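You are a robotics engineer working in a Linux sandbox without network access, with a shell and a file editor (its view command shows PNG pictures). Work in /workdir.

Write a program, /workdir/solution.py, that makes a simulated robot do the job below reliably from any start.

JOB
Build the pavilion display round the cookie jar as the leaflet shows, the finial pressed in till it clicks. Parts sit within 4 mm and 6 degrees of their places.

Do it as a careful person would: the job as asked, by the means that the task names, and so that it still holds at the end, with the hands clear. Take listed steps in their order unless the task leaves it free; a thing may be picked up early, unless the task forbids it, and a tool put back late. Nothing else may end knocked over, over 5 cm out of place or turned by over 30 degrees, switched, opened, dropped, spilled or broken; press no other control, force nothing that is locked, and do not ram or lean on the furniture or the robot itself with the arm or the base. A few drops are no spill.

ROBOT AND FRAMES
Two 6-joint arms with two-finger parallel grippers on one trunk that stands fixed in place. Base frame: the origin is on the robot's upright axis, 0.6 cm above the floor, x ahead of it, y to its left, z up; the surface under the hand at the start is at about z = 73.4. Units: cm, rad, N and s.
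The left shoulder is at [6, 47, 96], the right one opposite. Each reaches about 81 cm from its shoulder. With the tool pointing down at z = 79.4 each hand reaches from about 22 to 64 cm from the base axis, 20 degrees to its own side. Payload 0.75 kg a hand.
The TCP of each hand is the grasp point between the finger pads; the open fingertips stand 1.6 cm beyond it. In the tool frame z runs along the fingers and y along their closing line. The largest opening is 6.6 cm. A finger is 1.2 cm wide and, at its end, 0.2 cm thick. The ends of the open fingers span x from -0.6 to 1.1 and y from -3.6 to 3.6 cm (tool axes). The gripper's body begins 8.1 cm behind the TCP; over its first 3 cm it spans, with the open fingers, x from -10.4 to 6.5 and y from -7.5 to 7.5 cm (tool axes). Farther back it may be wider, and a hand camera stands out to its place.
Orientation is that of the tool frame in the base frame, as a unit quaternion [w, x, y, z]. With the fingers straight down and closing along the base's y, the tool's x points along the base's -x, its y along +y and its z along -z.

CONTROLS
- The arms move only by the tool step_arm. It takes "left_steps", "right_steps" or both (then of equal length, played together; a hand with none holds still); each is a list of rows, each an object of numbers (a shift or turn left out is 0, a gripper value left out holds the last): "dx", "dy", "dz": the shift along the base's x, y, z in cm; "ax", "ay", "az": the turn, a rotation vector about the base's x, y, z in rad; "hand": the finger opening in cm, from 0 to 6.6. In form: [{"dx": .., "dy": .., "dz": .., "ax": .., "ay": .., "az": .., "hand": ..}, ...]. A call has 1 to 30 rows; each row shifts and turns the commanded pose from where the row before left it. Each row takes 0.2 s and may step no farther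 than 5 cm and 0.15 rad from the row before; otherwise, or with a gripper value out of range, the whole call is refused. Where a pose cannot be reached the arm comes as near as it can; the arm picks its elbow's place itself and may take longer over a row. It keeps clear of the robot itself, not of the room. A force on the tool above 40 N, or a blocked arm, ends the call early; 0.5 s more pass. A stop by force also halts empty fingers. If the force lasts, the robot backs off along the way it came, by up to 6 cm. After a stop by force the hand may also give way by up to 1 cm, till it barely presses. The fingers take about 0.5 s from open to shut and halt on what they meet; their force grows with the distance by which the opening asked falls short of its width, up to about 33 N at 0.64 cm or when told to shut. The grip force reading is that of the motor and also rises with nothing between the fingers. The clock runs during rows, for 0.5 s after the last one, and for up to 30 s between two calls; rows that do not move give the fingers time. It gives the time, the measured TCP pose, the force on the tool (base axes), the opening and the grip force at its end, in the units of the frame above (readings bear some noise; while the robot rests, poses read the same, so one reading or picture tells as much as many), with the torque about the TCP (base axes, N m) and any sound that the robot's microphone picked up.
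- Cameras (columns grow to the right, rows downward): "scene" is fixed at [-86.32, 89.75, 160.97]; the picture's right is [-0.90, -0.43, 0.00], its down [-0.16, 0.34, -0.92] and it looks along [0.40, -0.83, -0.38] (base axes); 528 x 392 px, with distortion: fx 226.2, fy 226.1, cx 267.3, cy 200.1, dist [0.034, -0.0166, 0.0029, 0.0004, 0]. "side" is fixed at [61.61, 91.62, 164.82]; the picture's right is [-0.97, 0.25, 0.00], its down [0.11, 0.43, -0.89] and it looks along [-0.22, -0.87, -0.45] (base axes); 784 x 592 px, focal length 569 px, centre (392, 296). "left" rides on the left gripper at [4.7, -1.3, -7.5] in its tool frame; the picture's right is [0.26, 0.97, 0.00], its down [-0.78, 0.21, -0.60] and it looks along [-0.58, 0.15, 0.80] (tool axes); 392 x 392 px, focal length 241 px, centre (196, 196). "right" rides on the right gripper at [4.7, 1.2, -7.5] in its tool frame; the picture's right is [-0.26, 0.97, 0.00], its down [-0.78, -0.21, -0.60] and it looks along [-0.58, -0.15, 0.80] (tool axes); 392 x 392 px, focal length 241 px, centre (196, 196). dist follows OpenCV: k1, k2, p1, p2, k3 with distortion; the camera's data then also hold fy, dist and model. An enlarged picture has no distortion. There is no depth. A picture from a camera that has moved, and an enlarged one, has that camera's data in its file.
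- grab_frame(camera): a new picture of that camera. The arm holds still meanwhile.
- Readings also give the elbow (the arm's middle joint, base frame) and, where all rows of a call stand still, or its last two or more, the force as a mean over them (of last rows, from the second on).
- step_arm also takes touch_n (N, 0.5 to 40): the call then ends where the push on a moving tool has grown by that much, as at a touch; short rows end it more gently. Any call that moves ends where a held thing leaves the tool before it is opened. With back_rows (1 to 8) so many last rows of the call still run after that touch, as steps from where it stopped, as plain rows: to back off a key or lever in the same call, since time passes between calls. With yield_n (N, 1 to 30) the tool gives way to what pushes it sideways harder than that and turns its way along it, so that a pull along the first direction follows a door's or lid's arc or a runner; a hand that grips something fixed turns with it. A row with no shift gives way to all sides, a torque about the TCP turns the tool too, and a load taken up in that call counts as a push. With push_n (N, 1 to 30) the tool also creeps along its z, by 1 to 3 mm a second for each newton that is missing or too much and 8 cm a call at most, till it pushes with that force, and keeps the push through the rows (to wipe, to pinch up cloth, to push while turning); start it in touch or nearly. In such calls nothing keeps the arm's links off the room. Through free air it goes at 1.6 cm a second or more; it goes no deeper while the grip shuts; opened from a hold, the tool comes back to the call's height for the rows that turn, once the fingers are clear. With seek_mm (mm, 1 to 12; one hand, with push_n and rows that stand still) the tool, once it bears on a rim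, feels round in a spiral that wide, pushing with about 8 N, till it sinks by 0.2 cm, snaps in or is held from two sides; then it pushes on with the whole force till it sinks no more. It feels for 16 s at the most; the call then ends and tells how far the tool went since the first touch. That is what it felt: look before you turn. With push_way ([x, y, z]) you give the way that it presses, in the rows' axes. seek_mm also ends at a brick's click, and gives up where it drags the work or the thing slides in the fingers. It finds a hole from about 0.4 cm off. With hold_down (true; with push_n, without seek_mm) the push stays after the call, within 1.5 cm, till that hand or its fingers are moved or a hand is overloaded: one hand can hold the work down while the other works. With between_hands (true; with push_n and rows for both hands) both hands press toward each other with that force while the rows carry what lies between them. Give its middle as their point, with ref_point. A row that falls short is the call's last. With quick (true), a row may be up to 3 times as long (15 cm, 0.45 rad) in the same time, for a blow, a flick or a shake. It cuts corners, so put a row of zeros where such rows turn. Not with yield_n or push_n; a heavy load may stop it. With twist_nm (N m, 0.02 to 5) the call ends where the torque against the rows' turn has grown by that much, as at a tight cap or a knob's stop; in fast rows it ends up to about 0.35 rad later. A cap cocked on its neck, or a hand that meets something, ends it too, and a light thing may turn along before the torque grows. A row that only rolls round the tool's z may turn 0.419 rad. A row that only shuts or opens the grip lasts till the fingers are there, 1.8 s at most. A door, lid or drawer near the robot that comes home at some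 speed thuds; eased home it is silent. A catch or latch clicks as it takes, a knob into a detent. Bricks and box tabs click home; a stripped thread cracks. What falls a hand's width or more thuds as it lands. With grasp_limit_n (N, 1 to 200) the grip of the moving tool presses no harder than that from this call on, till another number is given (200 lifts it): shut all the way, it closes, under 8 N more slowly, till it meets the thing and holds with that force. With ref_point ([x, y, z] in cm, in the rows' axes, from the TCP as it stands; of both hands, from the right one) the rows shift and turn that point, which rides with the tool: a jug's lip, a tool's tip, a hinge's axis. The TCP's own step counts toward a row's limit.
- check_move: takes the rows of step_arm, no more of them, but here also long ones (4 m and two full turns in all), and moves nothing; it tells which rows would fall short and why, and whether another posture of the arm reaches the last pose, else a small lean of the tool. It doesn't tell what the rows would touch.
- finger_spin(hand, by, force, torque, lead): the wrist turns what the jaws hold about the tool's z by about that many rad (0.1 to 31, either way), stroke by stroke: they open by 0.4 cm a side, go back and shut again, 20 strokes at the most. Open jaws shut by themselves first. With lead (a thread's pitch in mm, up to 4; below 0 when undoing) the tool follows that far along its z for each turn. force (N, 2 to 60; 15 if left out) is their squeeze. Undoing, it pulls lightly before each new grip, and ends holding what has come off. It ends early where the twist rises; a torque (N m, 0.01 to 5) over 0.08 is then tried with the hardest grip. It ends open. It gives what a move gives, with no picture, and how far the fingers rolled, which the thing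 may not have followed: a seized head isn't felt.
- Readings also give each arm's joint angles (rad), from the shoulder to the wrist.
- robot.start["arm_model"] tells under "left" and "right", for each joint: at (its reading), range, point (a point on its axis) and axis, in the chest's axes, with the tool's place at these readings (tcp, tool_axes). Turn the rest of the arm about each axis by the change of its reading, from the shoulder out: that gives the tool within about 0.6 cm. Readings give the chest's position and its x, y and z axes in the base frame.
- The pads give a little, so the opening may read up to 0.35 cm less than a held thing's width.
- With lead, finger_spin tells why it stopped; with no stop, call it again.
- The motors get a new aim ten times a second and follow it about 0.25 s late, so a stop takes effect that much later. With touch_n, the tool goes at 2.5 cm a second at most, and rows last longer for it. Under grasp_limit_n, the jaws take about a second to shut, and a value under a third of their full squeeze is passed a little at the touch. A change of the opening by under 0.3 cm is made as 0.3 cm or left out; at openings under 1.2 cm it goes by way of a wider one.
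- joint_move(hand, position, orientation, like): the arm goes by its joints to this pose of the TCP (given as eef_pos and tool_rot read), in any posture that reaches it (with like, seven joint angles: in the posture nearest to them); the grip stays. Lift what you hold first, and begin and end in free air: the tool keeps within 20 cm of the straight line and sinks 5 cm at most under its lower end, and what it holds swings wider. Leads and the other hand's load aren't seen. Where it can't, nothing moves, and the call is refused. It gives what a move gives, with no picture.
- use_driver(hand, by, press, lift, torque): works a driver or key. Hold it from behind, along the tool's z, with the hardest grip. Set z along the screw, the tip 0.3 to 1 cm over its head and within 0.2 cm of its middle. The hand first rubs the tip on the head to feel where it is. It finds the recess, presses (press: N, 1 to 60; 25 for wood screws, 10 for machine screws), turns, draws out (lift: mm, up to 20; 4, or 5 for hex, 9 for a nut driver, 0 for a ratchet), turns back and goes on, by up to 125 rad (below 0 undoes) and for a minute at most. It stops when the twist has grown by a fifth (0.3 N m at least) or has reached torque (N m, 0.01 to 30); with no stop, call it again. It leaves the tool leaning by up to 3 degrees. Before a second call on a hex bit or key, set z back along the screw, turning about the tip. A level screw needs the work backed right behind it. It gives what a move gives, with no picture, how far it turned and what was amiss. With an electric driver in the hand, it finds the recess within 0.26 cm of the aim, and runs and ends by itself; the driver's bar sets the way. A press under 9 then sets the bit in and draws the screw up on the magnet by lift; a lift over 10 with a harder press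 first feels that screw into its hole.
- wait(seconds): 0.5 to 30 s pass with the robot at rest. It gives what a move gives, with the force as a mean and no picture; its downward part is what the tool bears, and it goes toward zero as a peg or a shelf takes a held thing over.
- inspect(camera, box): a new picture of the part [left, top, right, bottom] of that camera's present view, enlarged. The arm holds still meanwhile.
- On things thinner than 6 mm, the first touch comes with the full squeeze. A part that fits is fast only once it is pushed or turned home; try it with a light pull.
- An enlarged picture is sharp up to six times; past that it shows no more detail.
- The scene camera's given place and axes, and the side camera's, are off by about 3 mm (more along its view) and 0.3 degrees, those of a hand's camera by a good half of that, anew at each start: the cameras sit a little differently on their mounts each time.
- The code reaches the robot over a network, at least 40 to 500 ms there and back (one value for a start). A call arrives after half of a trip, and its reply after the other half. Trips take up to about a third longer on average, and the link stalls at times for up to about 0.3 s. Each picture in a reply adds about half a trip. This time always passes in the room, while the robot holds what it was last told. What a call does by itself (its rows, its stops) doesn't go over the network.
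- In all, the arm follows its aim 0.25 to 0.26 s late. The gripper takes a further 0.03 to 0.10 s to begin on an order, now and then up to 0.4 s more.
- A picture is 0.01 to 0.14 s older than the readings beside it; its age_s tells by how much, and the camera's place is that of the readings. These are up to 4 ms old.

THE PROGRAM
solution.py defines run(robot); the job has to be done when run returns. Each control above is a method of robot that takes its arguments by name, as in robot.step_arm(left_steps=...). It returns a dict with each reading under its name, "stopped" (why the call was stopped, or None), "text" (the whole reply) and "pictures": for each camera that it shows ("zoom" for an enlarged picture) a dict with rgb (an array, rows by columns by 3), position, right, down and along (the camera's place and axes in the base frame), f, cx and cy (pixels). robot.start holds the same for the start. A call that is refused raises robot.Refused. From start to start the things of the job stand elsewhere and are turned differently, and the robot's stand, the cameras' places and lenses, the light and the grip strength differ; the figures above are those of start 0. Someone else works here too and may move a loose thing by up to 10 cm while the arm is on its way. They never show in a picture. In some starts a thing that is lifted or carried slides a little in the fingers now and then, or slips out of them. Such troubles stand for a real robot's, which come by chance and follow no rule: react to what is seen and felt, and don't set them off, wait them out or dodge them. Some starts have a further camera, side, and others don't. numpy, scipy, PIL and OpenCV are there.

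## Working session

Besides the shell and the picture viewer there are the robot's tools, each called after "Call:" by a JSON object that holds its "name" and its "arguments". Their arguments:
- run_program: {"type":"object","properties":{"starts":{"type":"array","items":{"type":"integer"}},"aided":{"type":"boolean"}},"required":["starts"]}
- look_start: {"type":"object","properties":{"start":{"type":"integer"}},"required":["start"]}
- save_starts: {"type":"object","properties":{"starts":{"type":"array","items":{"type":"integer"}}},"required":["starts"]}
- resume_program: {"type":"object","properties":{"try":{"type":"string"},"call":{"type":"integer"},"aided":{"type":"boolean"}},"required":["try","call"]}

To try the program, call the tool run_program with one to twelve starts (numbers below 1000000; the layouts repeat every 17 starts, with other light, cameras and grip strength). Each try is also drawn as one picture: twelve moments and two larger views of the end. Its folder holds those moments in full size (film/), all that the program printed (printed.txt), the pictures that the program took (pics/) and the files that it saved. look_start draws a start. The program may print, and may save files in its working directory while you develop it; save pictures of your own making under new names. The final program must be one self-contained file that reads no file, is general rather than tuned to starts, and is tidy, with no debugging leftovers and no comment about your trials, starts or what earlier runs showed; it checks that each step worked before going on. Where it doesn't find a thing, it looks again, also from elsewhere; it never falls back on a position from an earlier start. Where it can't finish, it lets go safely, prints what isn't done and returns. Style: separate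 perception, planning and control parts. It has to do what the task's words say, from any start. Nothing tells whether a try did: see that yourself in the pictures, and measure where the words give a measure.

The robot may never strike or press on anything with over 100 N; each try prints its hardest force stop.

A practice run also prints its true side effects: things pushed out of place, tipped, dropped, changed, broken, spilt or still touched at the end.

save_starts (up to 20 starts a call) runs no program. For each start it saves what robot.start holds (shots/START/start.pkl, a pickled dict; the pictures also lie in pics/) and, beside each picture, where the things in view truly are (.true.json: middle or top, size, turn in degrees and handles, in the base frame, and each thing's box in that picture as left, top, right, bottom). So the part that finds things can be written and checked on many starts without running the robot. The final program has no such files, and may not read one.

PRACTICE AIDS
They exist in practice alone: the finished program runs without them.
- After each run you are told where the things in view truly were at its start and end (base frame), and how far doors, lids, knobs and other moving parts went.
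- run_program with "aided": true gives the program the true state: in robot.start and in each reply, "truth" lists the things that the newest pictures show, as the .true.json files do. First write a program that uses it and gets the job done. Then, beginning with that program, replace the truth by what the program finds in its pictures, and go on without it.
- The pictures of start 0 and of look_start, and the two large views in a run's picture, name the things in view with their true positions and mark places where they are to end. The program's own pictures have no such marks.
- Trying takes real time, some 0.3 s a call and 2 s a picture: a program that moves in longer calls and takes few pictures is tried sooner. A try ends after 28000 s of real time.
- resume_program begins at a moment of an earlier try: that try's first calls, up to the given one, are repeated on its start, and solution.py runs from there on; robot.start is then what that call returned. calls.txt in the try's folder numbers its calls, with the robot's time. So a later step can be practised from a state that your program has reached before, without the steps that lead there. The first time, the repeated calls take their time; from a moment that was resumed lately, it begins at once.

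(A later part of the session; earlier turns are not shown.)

View /workdir/pics/a1.png

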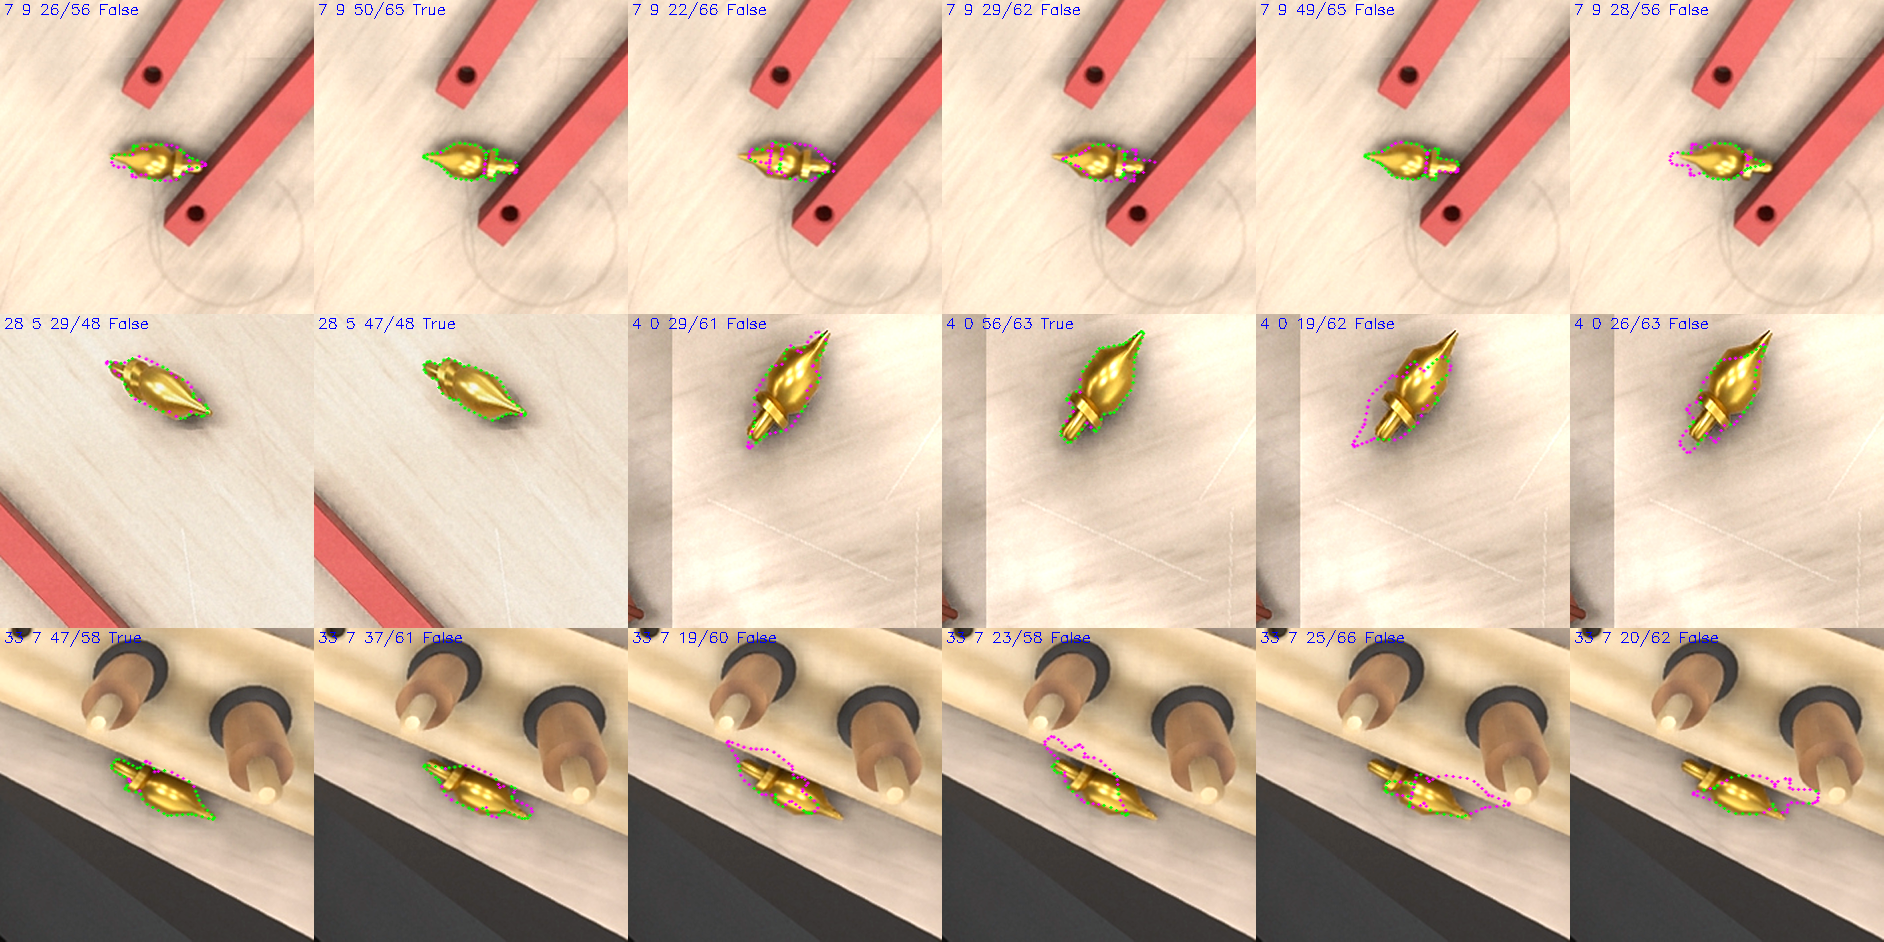

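View /workdir/pics/m2.png

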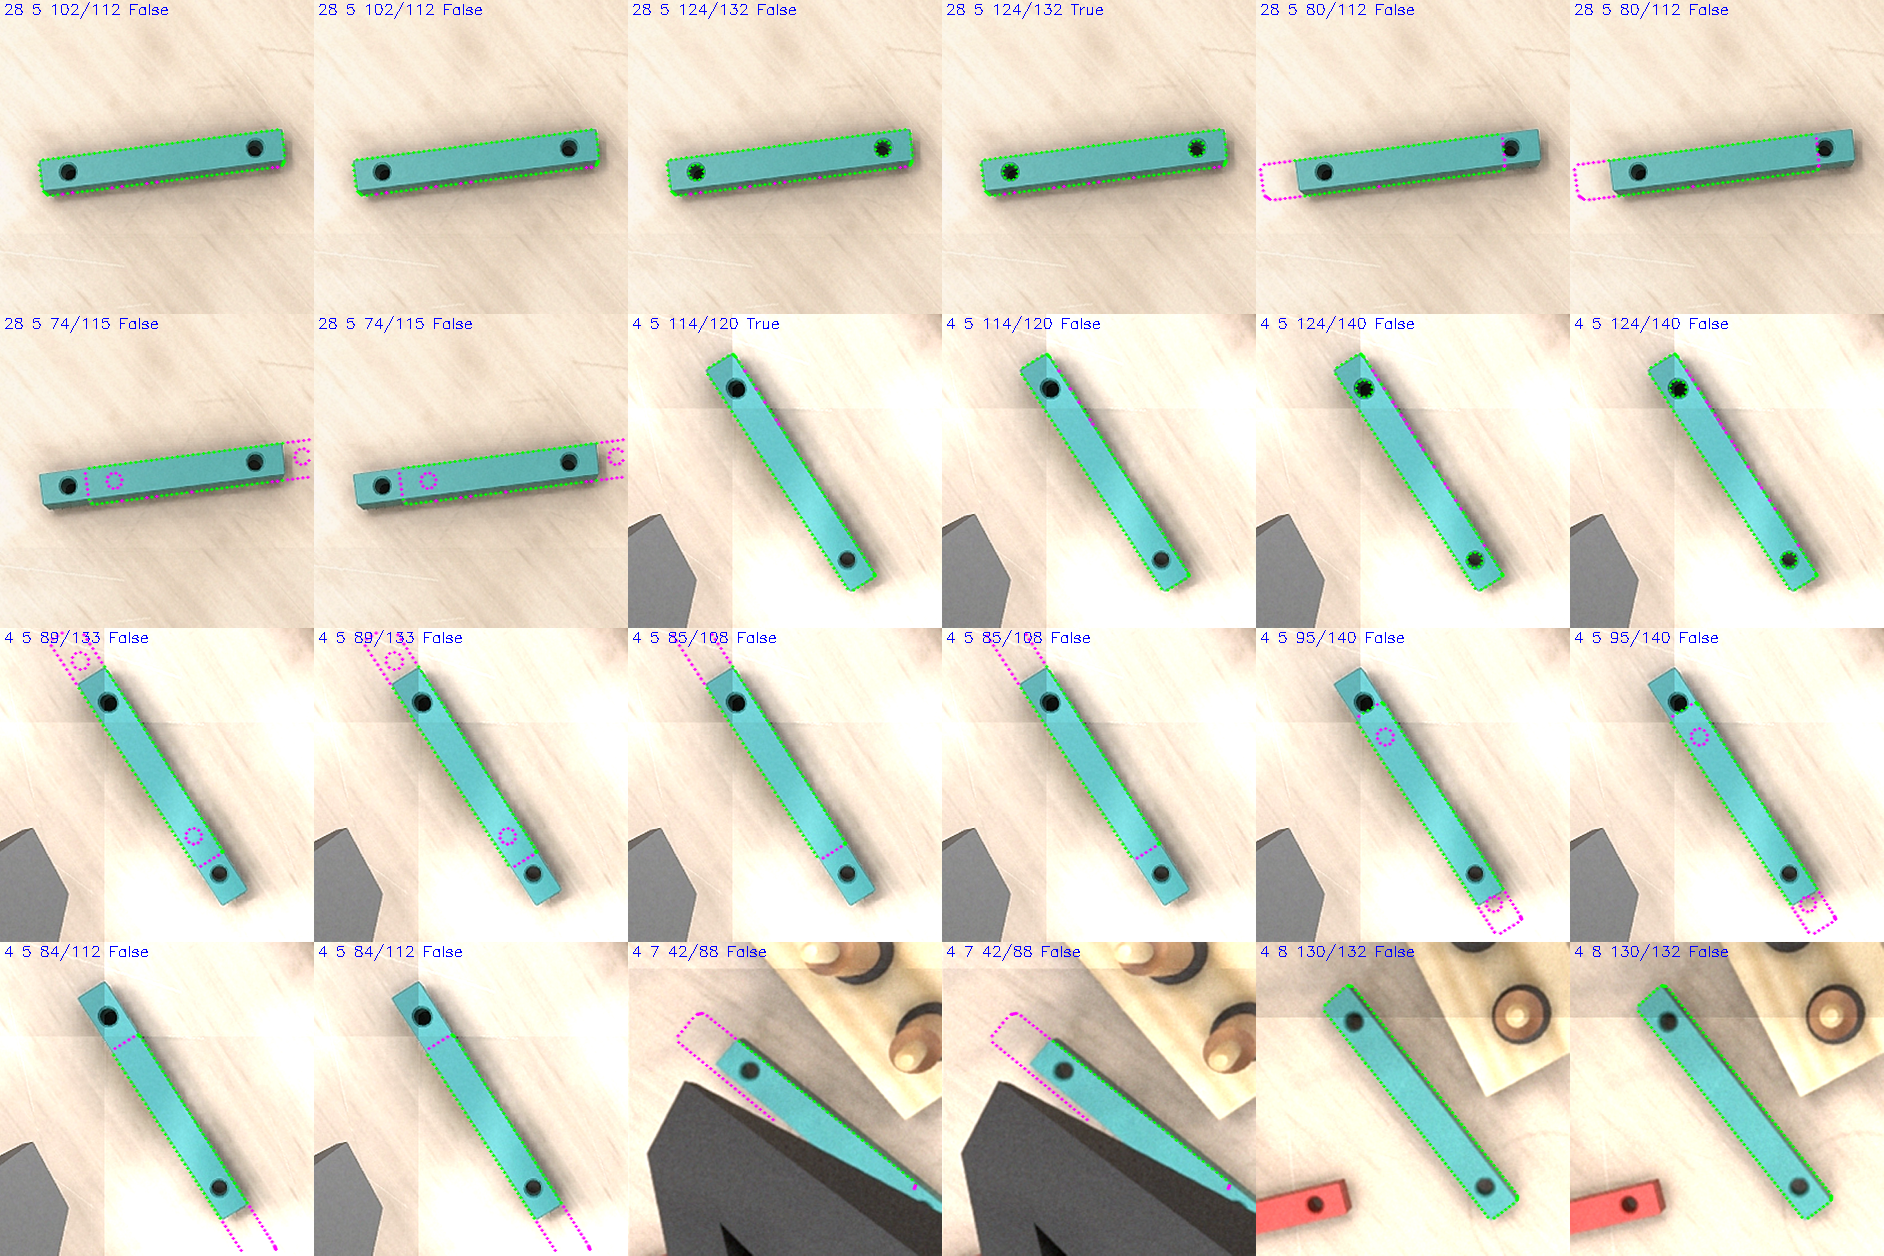

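```bash
cd /workdir; ls; wc -l src/*.py; ls dev; cat src/10_math.py src/20_solids.py src/25_parts.py
```

```text
dev
old
pics
runs
shots
solution.py
src
start0
  121 src/10_math.py
  220 src/20_solids.py
  137 src/25_parts.py
   54 src/27_kinematics.py
  192 src/30_fit.py
  189 src/35_world.py
  216 src/40_vision.py
  120 src/50_space.py
  226 src/55_moves.py
   73 src/57_seats.py
  129 src/60_control.py
  202 src/65_handling.py
   82 src/70_job.py
 1961 total
G.json
build.py
cal.py
calf.py
ed.py
kin.py
kin2.py
layouts.py
lib.py
log.py
mont.py
o1.txt
plot.py
pshapes.py
psim.py
res_finial.pkl
res_holder.pkl
res_jar.pkl
res_long beam.pkl
res_plinth.pkl
res_short beam.pkl
res_steep roof.pkl
res_wide roof.pkl
s1.py
stands.py
t1.py
t10.py
t11.py
t2.py
t3.py
t4.py
t5.py
t6.py
t7.py
t8.py
t9.py
x1.py
x2.py
x3.py
x4.py
x5.py
xbase.py
y1.py
y2.py
"""Builds the pavilion display round the cookie jar. Units: cm, rad, N and s."""
import itertools
from collections import namedtuple

import cv2
import numpy as np
from scipy.linalg import block_diag
from scipy.spatial import ConvexHull, cKDTree
from scipy.spatial.transform import Rotation

# =============================================================================
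# Geometry: poses are 4 x 4 matrices, twists are (shift, rotation vector)
# =============================================================================

X, Y, UP = np.eye(3)


def turn_about(axis, angles):
    """Rotation matrices about the coordinate axis with this index."""
    i, j = (axis + 1) % 3, (axis + 2) % 3
    R = np.zeros(np.shape(angles) + (3, 3))
    R[..., axis, axis] = 1
    R[..., i, i] = R[..., j, j] = np.cos(angles)
    R[..., j, i] = np.sin(angles)
    R[..., i, j] = -R[..., j, i]
    return R


def rot_x(angles):
    return turn_about(0, angles)


def rot_y(angles):
    return turn_about(1, angles)


def rot_z(angles):
    return turn_about(2, angles)


def rot(vector):
    return cv2.Rodrigues(np.array(vector, float))[0]


def rotvec(R):
    return Rotation.from_matrix(R).as_rotvec()


def swing(a, b):
    """The least rotation that takes direction a to direction b."""
    return rot(unit(np.cross(a, b)) * angle_between(a, b))


def pose(p=(0, 0, 0), R=np.eye(3)):
    T = np.zeros(np.broadcast_shapes(np.shape(p)[:-1], R.shape[:-2]) + (4, 4))
    T[..., :3, :3], T[..., :3, 3], T[..., 3, 3] = R, p, 1
    return T


def inverse(T):
    return np.linalg.inv(T)


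def apply(T, points):
    return np.asarray(points, float) @ T[:3, :3].T + T[:3, 3]


def shifted(T, shift):
    return pose(T[..., :3, 3] + shift, T[..., :3, :3])


def withdrawn(T, distance):
    """T moved back along its own z."""
    return shifted(T, -np.asarray(distance)[..., None] * T[..., :3, 2])


def twisted(T, twist):
    """T shifted, and turned about its own origin, in its parent's axes."""
    return pose(T[:3, 3] + twist[:3], rot(twist[3:]) @ T[:3, :3])


def twist_to(A, B):
    """The twist that takes A to B."""
    return np.r_[B[:3, 3] - A[:3, 3], rotvec(B[:3, :3] @ A[:3, :3].T)]


def spread(shift, turn):
    """The covariance of a twist with these standard deviations (one each, or one per axis)."""
    return np.diag(np.r_[np.broadcast_to(shift, 3), np.broadcast_to(turn, 3)] ** 2 + 1e-9)


def norm(v):
    return np.linalg.norm(v, axis=-1)


def unit(v):
    v = np.asarray(v, float)
    return v / np.maximum(norm(v), 1e-9)[..., None]


def heading(v):
    return np.arctan2(v[..., 1], v[..., 0])


def angle_between(a, b):
    return np.arccos(np.clip((unit(a) * unit(b)).sum(-1), -1, 1))


def around(count):
    return np.arange(count) * 2 * np.pi / count


def grid(*axes):
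    """All combinations of the values on these axes, one to a row."""
    return np.array(list(itertools.product(*axes)), float)


def beyond(value, limit):
    return np.maximum(value - limit, 0)


# =============================================================================
# Models: convex solids, holes, and the shapes made of them
# =============================================================================


class Solid:
    """A convex body. One without a material is not looked for in pictures."""

    def __init__(self, corners, material=None):
        self.corners, self.material = np.array(corners, float), material
        hull = ConvexHull(self.corners)
        self.triangles = self.corners[hull.simplices]
        self.planes = np.unique(hull.equations.round(5), axis=0)
        self.middle = (self.corners.min(0) + self.corners.max(0)) / 2
        self.radius = norm(self.corners - self.middle).max()

    def distance(self, points):
        """A lower bound on the distance from each point; below zero inside."""
        return (points @ self.planes[:, :3].T + self.planes[:, 3]).max(-1)

    def hides(self, points, eye, swell):
        """Whether the solid, swollen by so much, lies between each point and the eye."""
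        a = points @ self.planes[:, :3].T + (self.planes[:, 3] - swell)
        b = self.planes[:, :3] @ eye + self.planes[:, 3] - swell
        t = a / np.where(np.abs(a - b) < 1e-9, 1e-9, a - b)
        enter = np.where(a > 0, t, 0).max(1)
        leave = np.where(b > 0, t, 1).min(1)
        return (enter < leave) & ~((a > 0) & (b > 0)).any(1)

    def surface(self, spacing):
        points = []
        for a, b, c in self.triangles:
            count = int(1.5 * norm([b - a, c - a, c - b]).max() / spacing) + 1
            i, j = np.tril_indices(count + 1)
            points.append(a + (np.outer(i, b - a) + np.outer(j, c - b)) / count)
        points = np.vstack([self.corners] + points)
        return points[np.unique(np.rint(points / spacing) @ (1e6, 1e3, 1), return_index=True)[1]]


class Block(Solid):
    """A solid with straight edges."""

    TRIM = 0.1

    def __init__(self, corners, material=None):
        super().__init__(corners, material)
        on = np.abs(self.corners @ self.planes[:, :3].T + self.planes[:, 3]) < 1e-3
        self.edges = [(self.corners[i], self.corners[j], self.planes[on[i] & on[j]])
                      for i, j in itertools.combinations(range(len(on)), 2)
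                      if (on[i] & on[j]).sum() == 2]

    def outline(self, eye, spacing):
        """Yields points, tangents and outward normals of the silhouette from the eye."""
        for a, b, faces in self.edges:
            front = faces[:, :3] @ eye + faces[:, 3] > 0
            if front[0] != front[1]:
                yield segment(a, b, faces[:, :3].sum(0), spacing, self.TRIM)


class Hip(Block):
    """A hipped roof. Ribs cover its sloping edges, so only the level ones are outlined."""

    TRIM = 0.5

    def __init__(self, corners):
        super().__init__(corners, "tile")
        self.edges = [e for e in self.edges if e[0][2] == e[1][2]]


class Turned(Solid):
    """A solid of revolution with the profile (z, radius) about the z of a frame."""

    def __init__(self, profile, material=None, frame=np.eye(4)):
        super().__init__(apply(frame, [(r * np.cos(a), r * np.sin(a), z)
                                       for z, r in profile for a in around(12)]), material)
        self.frame, self.profile = frame, np.array(profile, float)
        step = np.diff(self.profile, axis=0)
        self.normals = np.vstack([(-1, 0), unit(np.c_[-step[:, 1], step[:, 0]]), (1, 0)])

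    def outline(self, eye, spacing):
        R = self.frame[:3, :3]
        for points, tangents, normals in self._outline(apply(inverse(self.frame), eye), spacing):
            yield apply(self.frame, points), tangents @ R.T, normals @ R.T

    def _outline(self, eye, spacing):
        off_axis = max(norm(eye[:2]), 1e-6)
        for k, (z, r) in enumerate(self.profile):
            points, tangents, radial = circle(z * UP, r, spacing)
            below, above = (nz * UP + nr * radial for nz, nr in self.normals[k:k + 2])
            keep = (((eye - points) * below).sum(1) > 0) != (((eye - points) * above).sum(1) > 0)
            yield points[keep], tangents[keep], (below + above)[keep]
        for (z0, r0), (z1, r1), (nz, nr) in zip(self.profile, self.profile[1:], self.normals[1:]):
            cosine = (r0 + (z0 - eye[2]) * nz / nr) / off_axis
            if abs(cosine) < 1:
                for radial in rot_z(heading(eye) + np.arccos(cosine) * np.array([-1, 1])) @ X:
                    yield segment(r0 * radial + z0 * UP, r1 * radial + z1 * UP,
                                  nz * UP + nr * radial, spacing, 0.03)


class Hole:
    """A chamfered bore in a face that looks along +z or -z; it shows as a dark spot."""

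    material = "dark"

    def __init__(self, mouth, radius, chamfer, facing=1):
        self.mouth = np.array(mouth, float)
        self.radius, self.chamfer, self.out = radius, chamfer, facing * UP

    def outline(self, eye, spacing):
        if unit(eye - self.mouth) @ self.out < 0.3:
            return
        points, tangents, radial = circle(self.mouth - self.chamfer * self.out, self.radius,
                                          min(spacing, self.radius * 0.6))
        rays = eye - points
        points = points + rays * (self.chamfer / (rays @ self.out))[:, None]
        keep = norm(points - self.mouth) < self.radius + self.chamfer
        yield points[keep], tangents[keep], radial[keep]


def segment(a, b, normal, spacing, trim):
    way, length = unit(b - a), norm(b - a) - 2 * trim
    count = max(int(length / spacing + 0.7), 0)
    along = trim + (np.arange(count) + 0.5) * length / max(count, 1)
    return a + along[:, None] * way, np.tile(way, (count, 1)), np.tile(normal, (count, 1))


def circle(centre, radius, spacing):
    axes = rot_z(around(max(int(2 * np.pi * radius / spacing), 6)))
    return centre + radius * axes[..., 0], axes[..., 1], axes[..., 0]


def loft(*sections):
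    """The corners of rectangular sections, each (z, half length, half width)."""
    return np.vstack([grid((-x, x), (-y, y), [z]) for z, x, y in sections])


def ribs(foot, head, radius):
    """The rods along the four sloping edges of a roof, from one section to another."""
    return [Turned([(0, radius), (norm(b - a), radius)], "tile", pose(a, swing(UP, b - a)))
            for a, b in zip(loft(foot), loft(head))]


def passes(body, rays, eye, swell):
    """Whether each ray from the eye passes through the bounding sphere of a solid or shape."""
    to = body.middle - eye
    return to @ to - np.maximum(rays @ to, 0) ** 2 < (body.radius + 2 * abs(swell)) ** 2


class Shape:
    """Solids and holes in one frame, and a skin of points on them."""

    def __init__(self, solids, holes=(), spacing=0.6):
        self.solids, self.holes = list(solids), list(holes)
        self._enclose(np.vstack([s.corners for s in self.solids]))
        skins = [s.surface(spacing) for s in self.solids]
        self.skin = np.vstack(skins)
        self.materials = np.repeat([s.material or "" for s in self.solids], [len(s) for s in skins])

    def _enclose(self, corners):
        self.corners, self.low, self.high = corners, corners.min(0), corners.max(0)
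        self.middle = (self.low + self.high) / 2
        self.radius = norm(corners - self.middle).max()

    def gap(self, points, most):
        """A lower bound, capped at most, on the distance to the nearest of the points."""
        points = points[((points > self.low - most) & (points < self.high + most)).all(1)]
        return min(s.distance(points).min(initial=most) for s in self.solids) if len(points) else most

    def hides(self, points, eye, swell, material=None):
        hidden = np.zeros(len(points), bool)
        rays = unit(points - eye)
        if passes(self, rays, eye, swell).any():
            for solid in self.solids:
                if material in (None, solid.material):
                    near = passes(solid, rays, eye, swell) & ~hidden
                    if near.any():
                        hidden[near] = solid.hides(points[near], eye, swell)
        return hidden

    def runs(self, eye, spacing):
        return [(*run, np.full(len(run[0]), feature.material))
                for feature in self.solids + self.holes if feature.material
                for run in feature.outline(eye, spacing)]

    def outline(self, eye, spacing):
        """Points, tangents, normals, materials and edge numbers of what shows from the eye."""
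        runs = [(*np.zeros((3, 0, 3)), np.full(0, ""))] + self.runs(eye, spacing)
        columns = [np.concatenate(c) for c in zip(*runs)]
        columns.append(np.repeat(np.arange(len(runs)), [len(run[0]) for run in runs]))
        shown = ~self.hides(columns[0], eye, -0.01)
        return [c[shown] for c in columns]


class Group(Shape):
    """Bodies, each (shape, pose), that are looked for as one."""

    def __init__(self, bodies):
        self.bodies = bodies
        self._enclose(np.vstack([apply(T, shape.corners) for shape, T in bodies]))
        self.skin = np.vstack([apply(T, shape.skin) for shape, T in bodies])
        self.materials = np.concatenate([shape.materials for shape, _ in bodies])

    def hides(self, points, eye, swell, material=None):
        return hidden_by(self.bodies, points, eye, swell, material)

    def runs(self, eye, spacing):
        return [(apply(T, points), tangents @ T[:3, :3].T, normals @ T[:3, :3].T, materials)
                for shape, T in self.bodies
                for points, tangents, normals, materials in shape.runs(apply(inverse(T), eye), spacing)]


def hidden_by(bodies, points, eye, swell, material=None):
    """Whether any of the bodies, each (shape, pose), lies between each point and the eye."""
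    hidden = np.zeros(len(points), bool)
    for shape, T in bodies:
        R, origin = T[:3, :3], T[:3, 3]
        hidden |= shape.hides((points - origin) @ R, (eye - origin) @ R, swell, material)
    return hidden


# =============================================================================
# Models: the kit and the robot
# =============================================================================

# A place to hold a part by: a point, the closing lines through it, the width there, how far the
# fingertips go past the point, and the greatest lean of the tool from the upright.
Grip = namedtuple("Grip", "point lines width depth lean")

HALF_TURNS = pose(R=rot_z(around(2)))
ALL_ROUND = pose(R=rot_z(around(24)))
PIN_PLACES = grid((-7, 7), (-5, 5), [0])


class Kind(Shape):
    """A kind of thing on the table, and how it is handled.

    colour: the material it is first spotted by. rests: the ways it can lie on the table.
    turns: the turns that leave it as it was. mates: its points that enter the seat.
    lead: how far it goes in. play: how far off the mates may be as it starts in.
    """

    def __init__(self, name, colour, solids, holes=(), rests=(np.eye(4),), turns=(np.eye(4),),
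                 grips=(), mates=((0, 0, 0),), lead=0.0, play=0.0, spacing=0.6):
        super().__init__(solids, holes, spacing)
        self.name, self.colour, self.grips, self.lead, self.play = name, colour, grips, lead, play
        self.rests, self.turns, self.mates = np.array(rests), np.array(turns), np.array(mates, float)
        self.round = turns is ALL_ROUND

    def nearest_copy(self, T, like):
        """Of the poses that look the same as T, the one that is turned least from like."""
        if self.round:
            return pose(T[:3, 3], swing(like[:3, 2], T[:3, 2]) @ like[:3, :3])
        return max(T @ self.turns, key=lambda copy: np.trace(like[:3, :3].T @ copy[:3, :3]))

    def resting(self, T, level):
        """The pose that a part comes to rest in when it is let go on the table at about T."""
        copy, rest = max(itertools.product(T @ self.turns, self.rests), key=lambda pair: pair[0][2, :3] @ pair[1][2, :3])
        M = copy[:3, :3] @ rest[:3, :3].T
        rest = pose(level * UP, rot_z(np.arctan2(M[1, 0] - M[0, 1], M[0, 0] + M[1, 1]))) @ rest
        return shifted(rest, (apply(T, self.middle) - apply(rest, self.middle)) * (1, 1, 0))


def beam(name, colour, half_span, lead):
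    return Kind(name, colour, [Block(loft((-0.78, half_span + 1.48, 0.78), (0.78, half_span + 1.48, 0.78)), colour)],
                [Hole((x, 0, 0.78 * side), 0.4, 0.09, side) for x, side in grid((-half_span, half_span), (-1, 1))],
                rests=pose(0.8 * UP, rot_x([0, np.pi / 2])),
                turns=np.concatenate([HALF_TURNS, HALF_TURNS @ pose(R=rot_x(np.pi))]),
                grips=[Grip((x, 0, 0), (Y, -Y, UP, -UP), 1.6, 1.2, 1.0) for x in (0, 3 - half_span, half_span - 3)],
                mates=grid((-half_span, half_span), [0], [0]), lead=lead, play=0.12)


def lying(height, slope=0.0):
    return pose(height * UP, rot_y(np.pi / 2 + slope))


PLINTH = Kind("plinth", "wood",
              [Block(loft((0.24, 9.98, 7.975), (2.8, 9.98, 7.975)), "wood"),
               Solid(loft((0, 3.1, 10.4), (1.1, 3.1, 10.4), (1.9, 3.1, 9.2)))],
              [Hole(p + 2.8 * UP, 0.61, 0.08) for p in PIN_PLACES], turns=HALF_TURNS)
HOLDER = Kind("post holder", "pale", [Block(loft((0, 11.5, 2.96), (2.4, 11.5, 2.96)), "pale")],
              [Hole((9, 0, 2.4), 0.35, 0.08)])
LEAFLET = Kind("leaflet", "paper",
               [Block(np.vstack([grid((-21, 21), (-9.6, -9.3), [0.1]), grid((-21, 21), (5.8, 6.1), [26.4])]), "paper"),
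                Solid(np.vstack([grid((-21, 21), (-9.2, 9.7), [0]), grid((-21, 21), [6], [26])]))],
               spacing=1.2)
JAR = Kind("cookie jar", "teal",
           [Turned([(0, 2.6), (4.62, 2.6)]), Turned([(4.62, 2.75), (5.57, 2.75), (5.7, 2.67)], "teal")],
           rests=(np.eye(4), lying(2.6, -0.03)), turns=ALL_ROUND,
           grips=[Grip((0, 0, 5.1), (Y, -Y), 5.5, 1.5, 0.9)], lead=0.8, play=0.1)
POST = Kind("post", "wood",
            [Turned([(-1.6, 0.4), (-1.4, 0.54), (0, 0.54)], "wood"),
             Turned([(0, 1.27), (0.39, 1.27), (1.38, 0.97)], "dark"),
             Turned([(1.38, 0.81), (10, 0.81)], "wood"),
             Turned([(10, 0.345), (13.6, 0.345), (13.9, 0.18)], "pale")],
            rests=[lying(1.32, 0.052)], turns=ALL_ROUND,
            grips=[Grip((0, 0, 8.3), (Y, -Y), 1.6, 1.3, 1.3)], mates=[(0, 0, -1.6)], lead=1.6, play=0.1)
LONG_BEAM = beam("long beam", "red", 7, 3.9)
SHORT_BEAM = beam("short beam", "teal", 5, 2.3)
WIDE_ROOF = Kind("wide roof", "tile",
                 [Block(loft((0, 10, 7.95), (0.85, 10, 7.95)), "wood"),
                  Hip(loft((0.85, 10.5, 8.55), (3.42, 4.4, 3.4))),
                  Block(loft((3.4, 2.56, 1.76), (5.1, 2.56, 1.76), (5.4, 2.26, 1.46)), "pale"),
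                  *ribs((0.95, 10.5, 8.55), (3.55, 4.4, 3.4), 0.15)],
                 [Hole(p, 0.42, 0.1, -1) for p in PIN_PLACES], turns=HALF_TURNS,
                 grips=[Grip((0, 0, 4.6), (Y, -Y), 3.6, 0.7, 0.8), Grip((0, 0, 4.6), (X, -X), 5.2, 0.7, 0.8)],
                 mates=PIN_PLACES, lead=0.7, play=0.13)
STEEP_ROOF = Kind("steep roof", "tile",
                  [Block(loft((0, 4.09, 3.09), (2.12, 4.09, 3.09)), "wood"),
                   Hip(loft((2.12, 5.1, 4.125), (7.5, 2.53, 0.77))),
                   Block(loft((7.5, 2.72, 0.725), (9.1, 2.72, 0.725)), "tile"),
                   *ribs((2.26, 5.1, 4.125), (7.47, 2.53, 0.77), 0.155)],
                  [Hole((0, 0, 9.1), 0.305, 0.08)], turns=HALF_TURNS,
                  grips=[Grip((0, 0, 8.5), (Y, -Y), 1.5, 0.7, 0.8)],
                  mates=loft((0, 2.6, 1.8)), lead=2.0, play=0.12)
FINIAL = Kind("finial", "gold",
              [Turned([(-1, 0.18), (-0.85, 0.275), (0, 0.275)], "gold"),
               Turned([(0, 0.69), (0.3, 0.69), (0.5, 0.48)], "gold"),
               Turned([(0.5, 0.48), (0.9, 0.79), (1.95, 0.79), (2.65, 0.27)], "gold"),
               Turned([(2.65, 0.27), (3.4, 0.05)], "gold")],
              rests=[lying(0.8)], turns=ALL_ROUND, grips=[Grip((0, 0, 1.4), (Y, -Y), 1.6, 0.6, 1.1)],
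              mates=[(0, 0, -1)], lead=1.0, play=0.07, spacing=0.3)

KIT = (PLINTH, LEAFLET, WIDE_ROOF, STEEP_ROOF, HOLDER, JAR, POST, POST, POST, POST,
       LONG_BEAM, LONG_BEAM, SHORT_BEAM, SHORT_BEAM, FINIAL)
HOLDER_SEATS = pose(grid((-9, -4.5, 0, 4.5), [0], [2.4]))
# The leaflet's steps in their order: a kind of part, and its seats in the plinth's frame.
STEPS = ((JAR, pose([(0, 0, 2.2)])),
         (POST, pose(PIN_PLACES + 2.8 * UP)),
         (LONG_BEAM, pose(grid([0], (-5, 5), [13.6]))),
         (SHORT_BEAM, pose(grid((-7, 7), [0], [15.2]), rot_z(np.pi / 2))),
         (WIDE_ROOF, pose([(0, 0, 16.0)])),
         (STEEP_ROOF, pose([(0, 0, 19.4)])),
         (FINIAL, pose([(0, 0, 28.5)])))

# The kind of part whose pin, tenon or hole takes each kind.
BEARERS = {LONG_BEAM: POST, SHORT_BEAM: POST, WIDE_ROOF: POST, STEEP_ROOF: WIDE_ROOF, FINIAL: STEEP_ROOF}

WIDEST = 6.6
FINGERTIP = np.array([0.3, 0, 1.6])


def finger(side, opening=0.0):
    """The solids of one finger, in the tool's frame."""
    blade = np.vstack([grid((-0.17, 0.8), (0, 0.22), [1.6]), grid((-1.97, 1.9), (0.48, 2.32), [-3.6])])
    root = np.vstack([grid((-2.07, 2.0), (0.38, 2.42), [-3.5]), grid((-2.1, 2.9), (0.3, 2.8), (-4.6, -8))])
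    blade, root = ((corners + opening / 2 * Y) * (1, side, 1) for corners in (blade, root))
    return [Block(blade, "dark"), Solid(root)]


FINGERS = {side: Shape(finger(side), spacing=1.5) for side in (-1, 1)}
LENS = Shape([Solid(grid((3, 6.8), (-3, 3), (-11, -6.8)))], spacing=1.5)
GRIPPER = Shape([Solid(grid((-4, 4), (-7.8, 7.8), (-12, -7.9))),
                 Solid(grid((-10.8, 0), (-3, 3), (-15, -7.9))),
                 Solid(grid((-3.8, 3.8), (-3.5, 3.5), (-23, -12)))], spacing=1.5)
LINK = Shape([Solid(grid((-3.2, 3.2), (-4, 4), (-3, 32)))], spacing=2)
```

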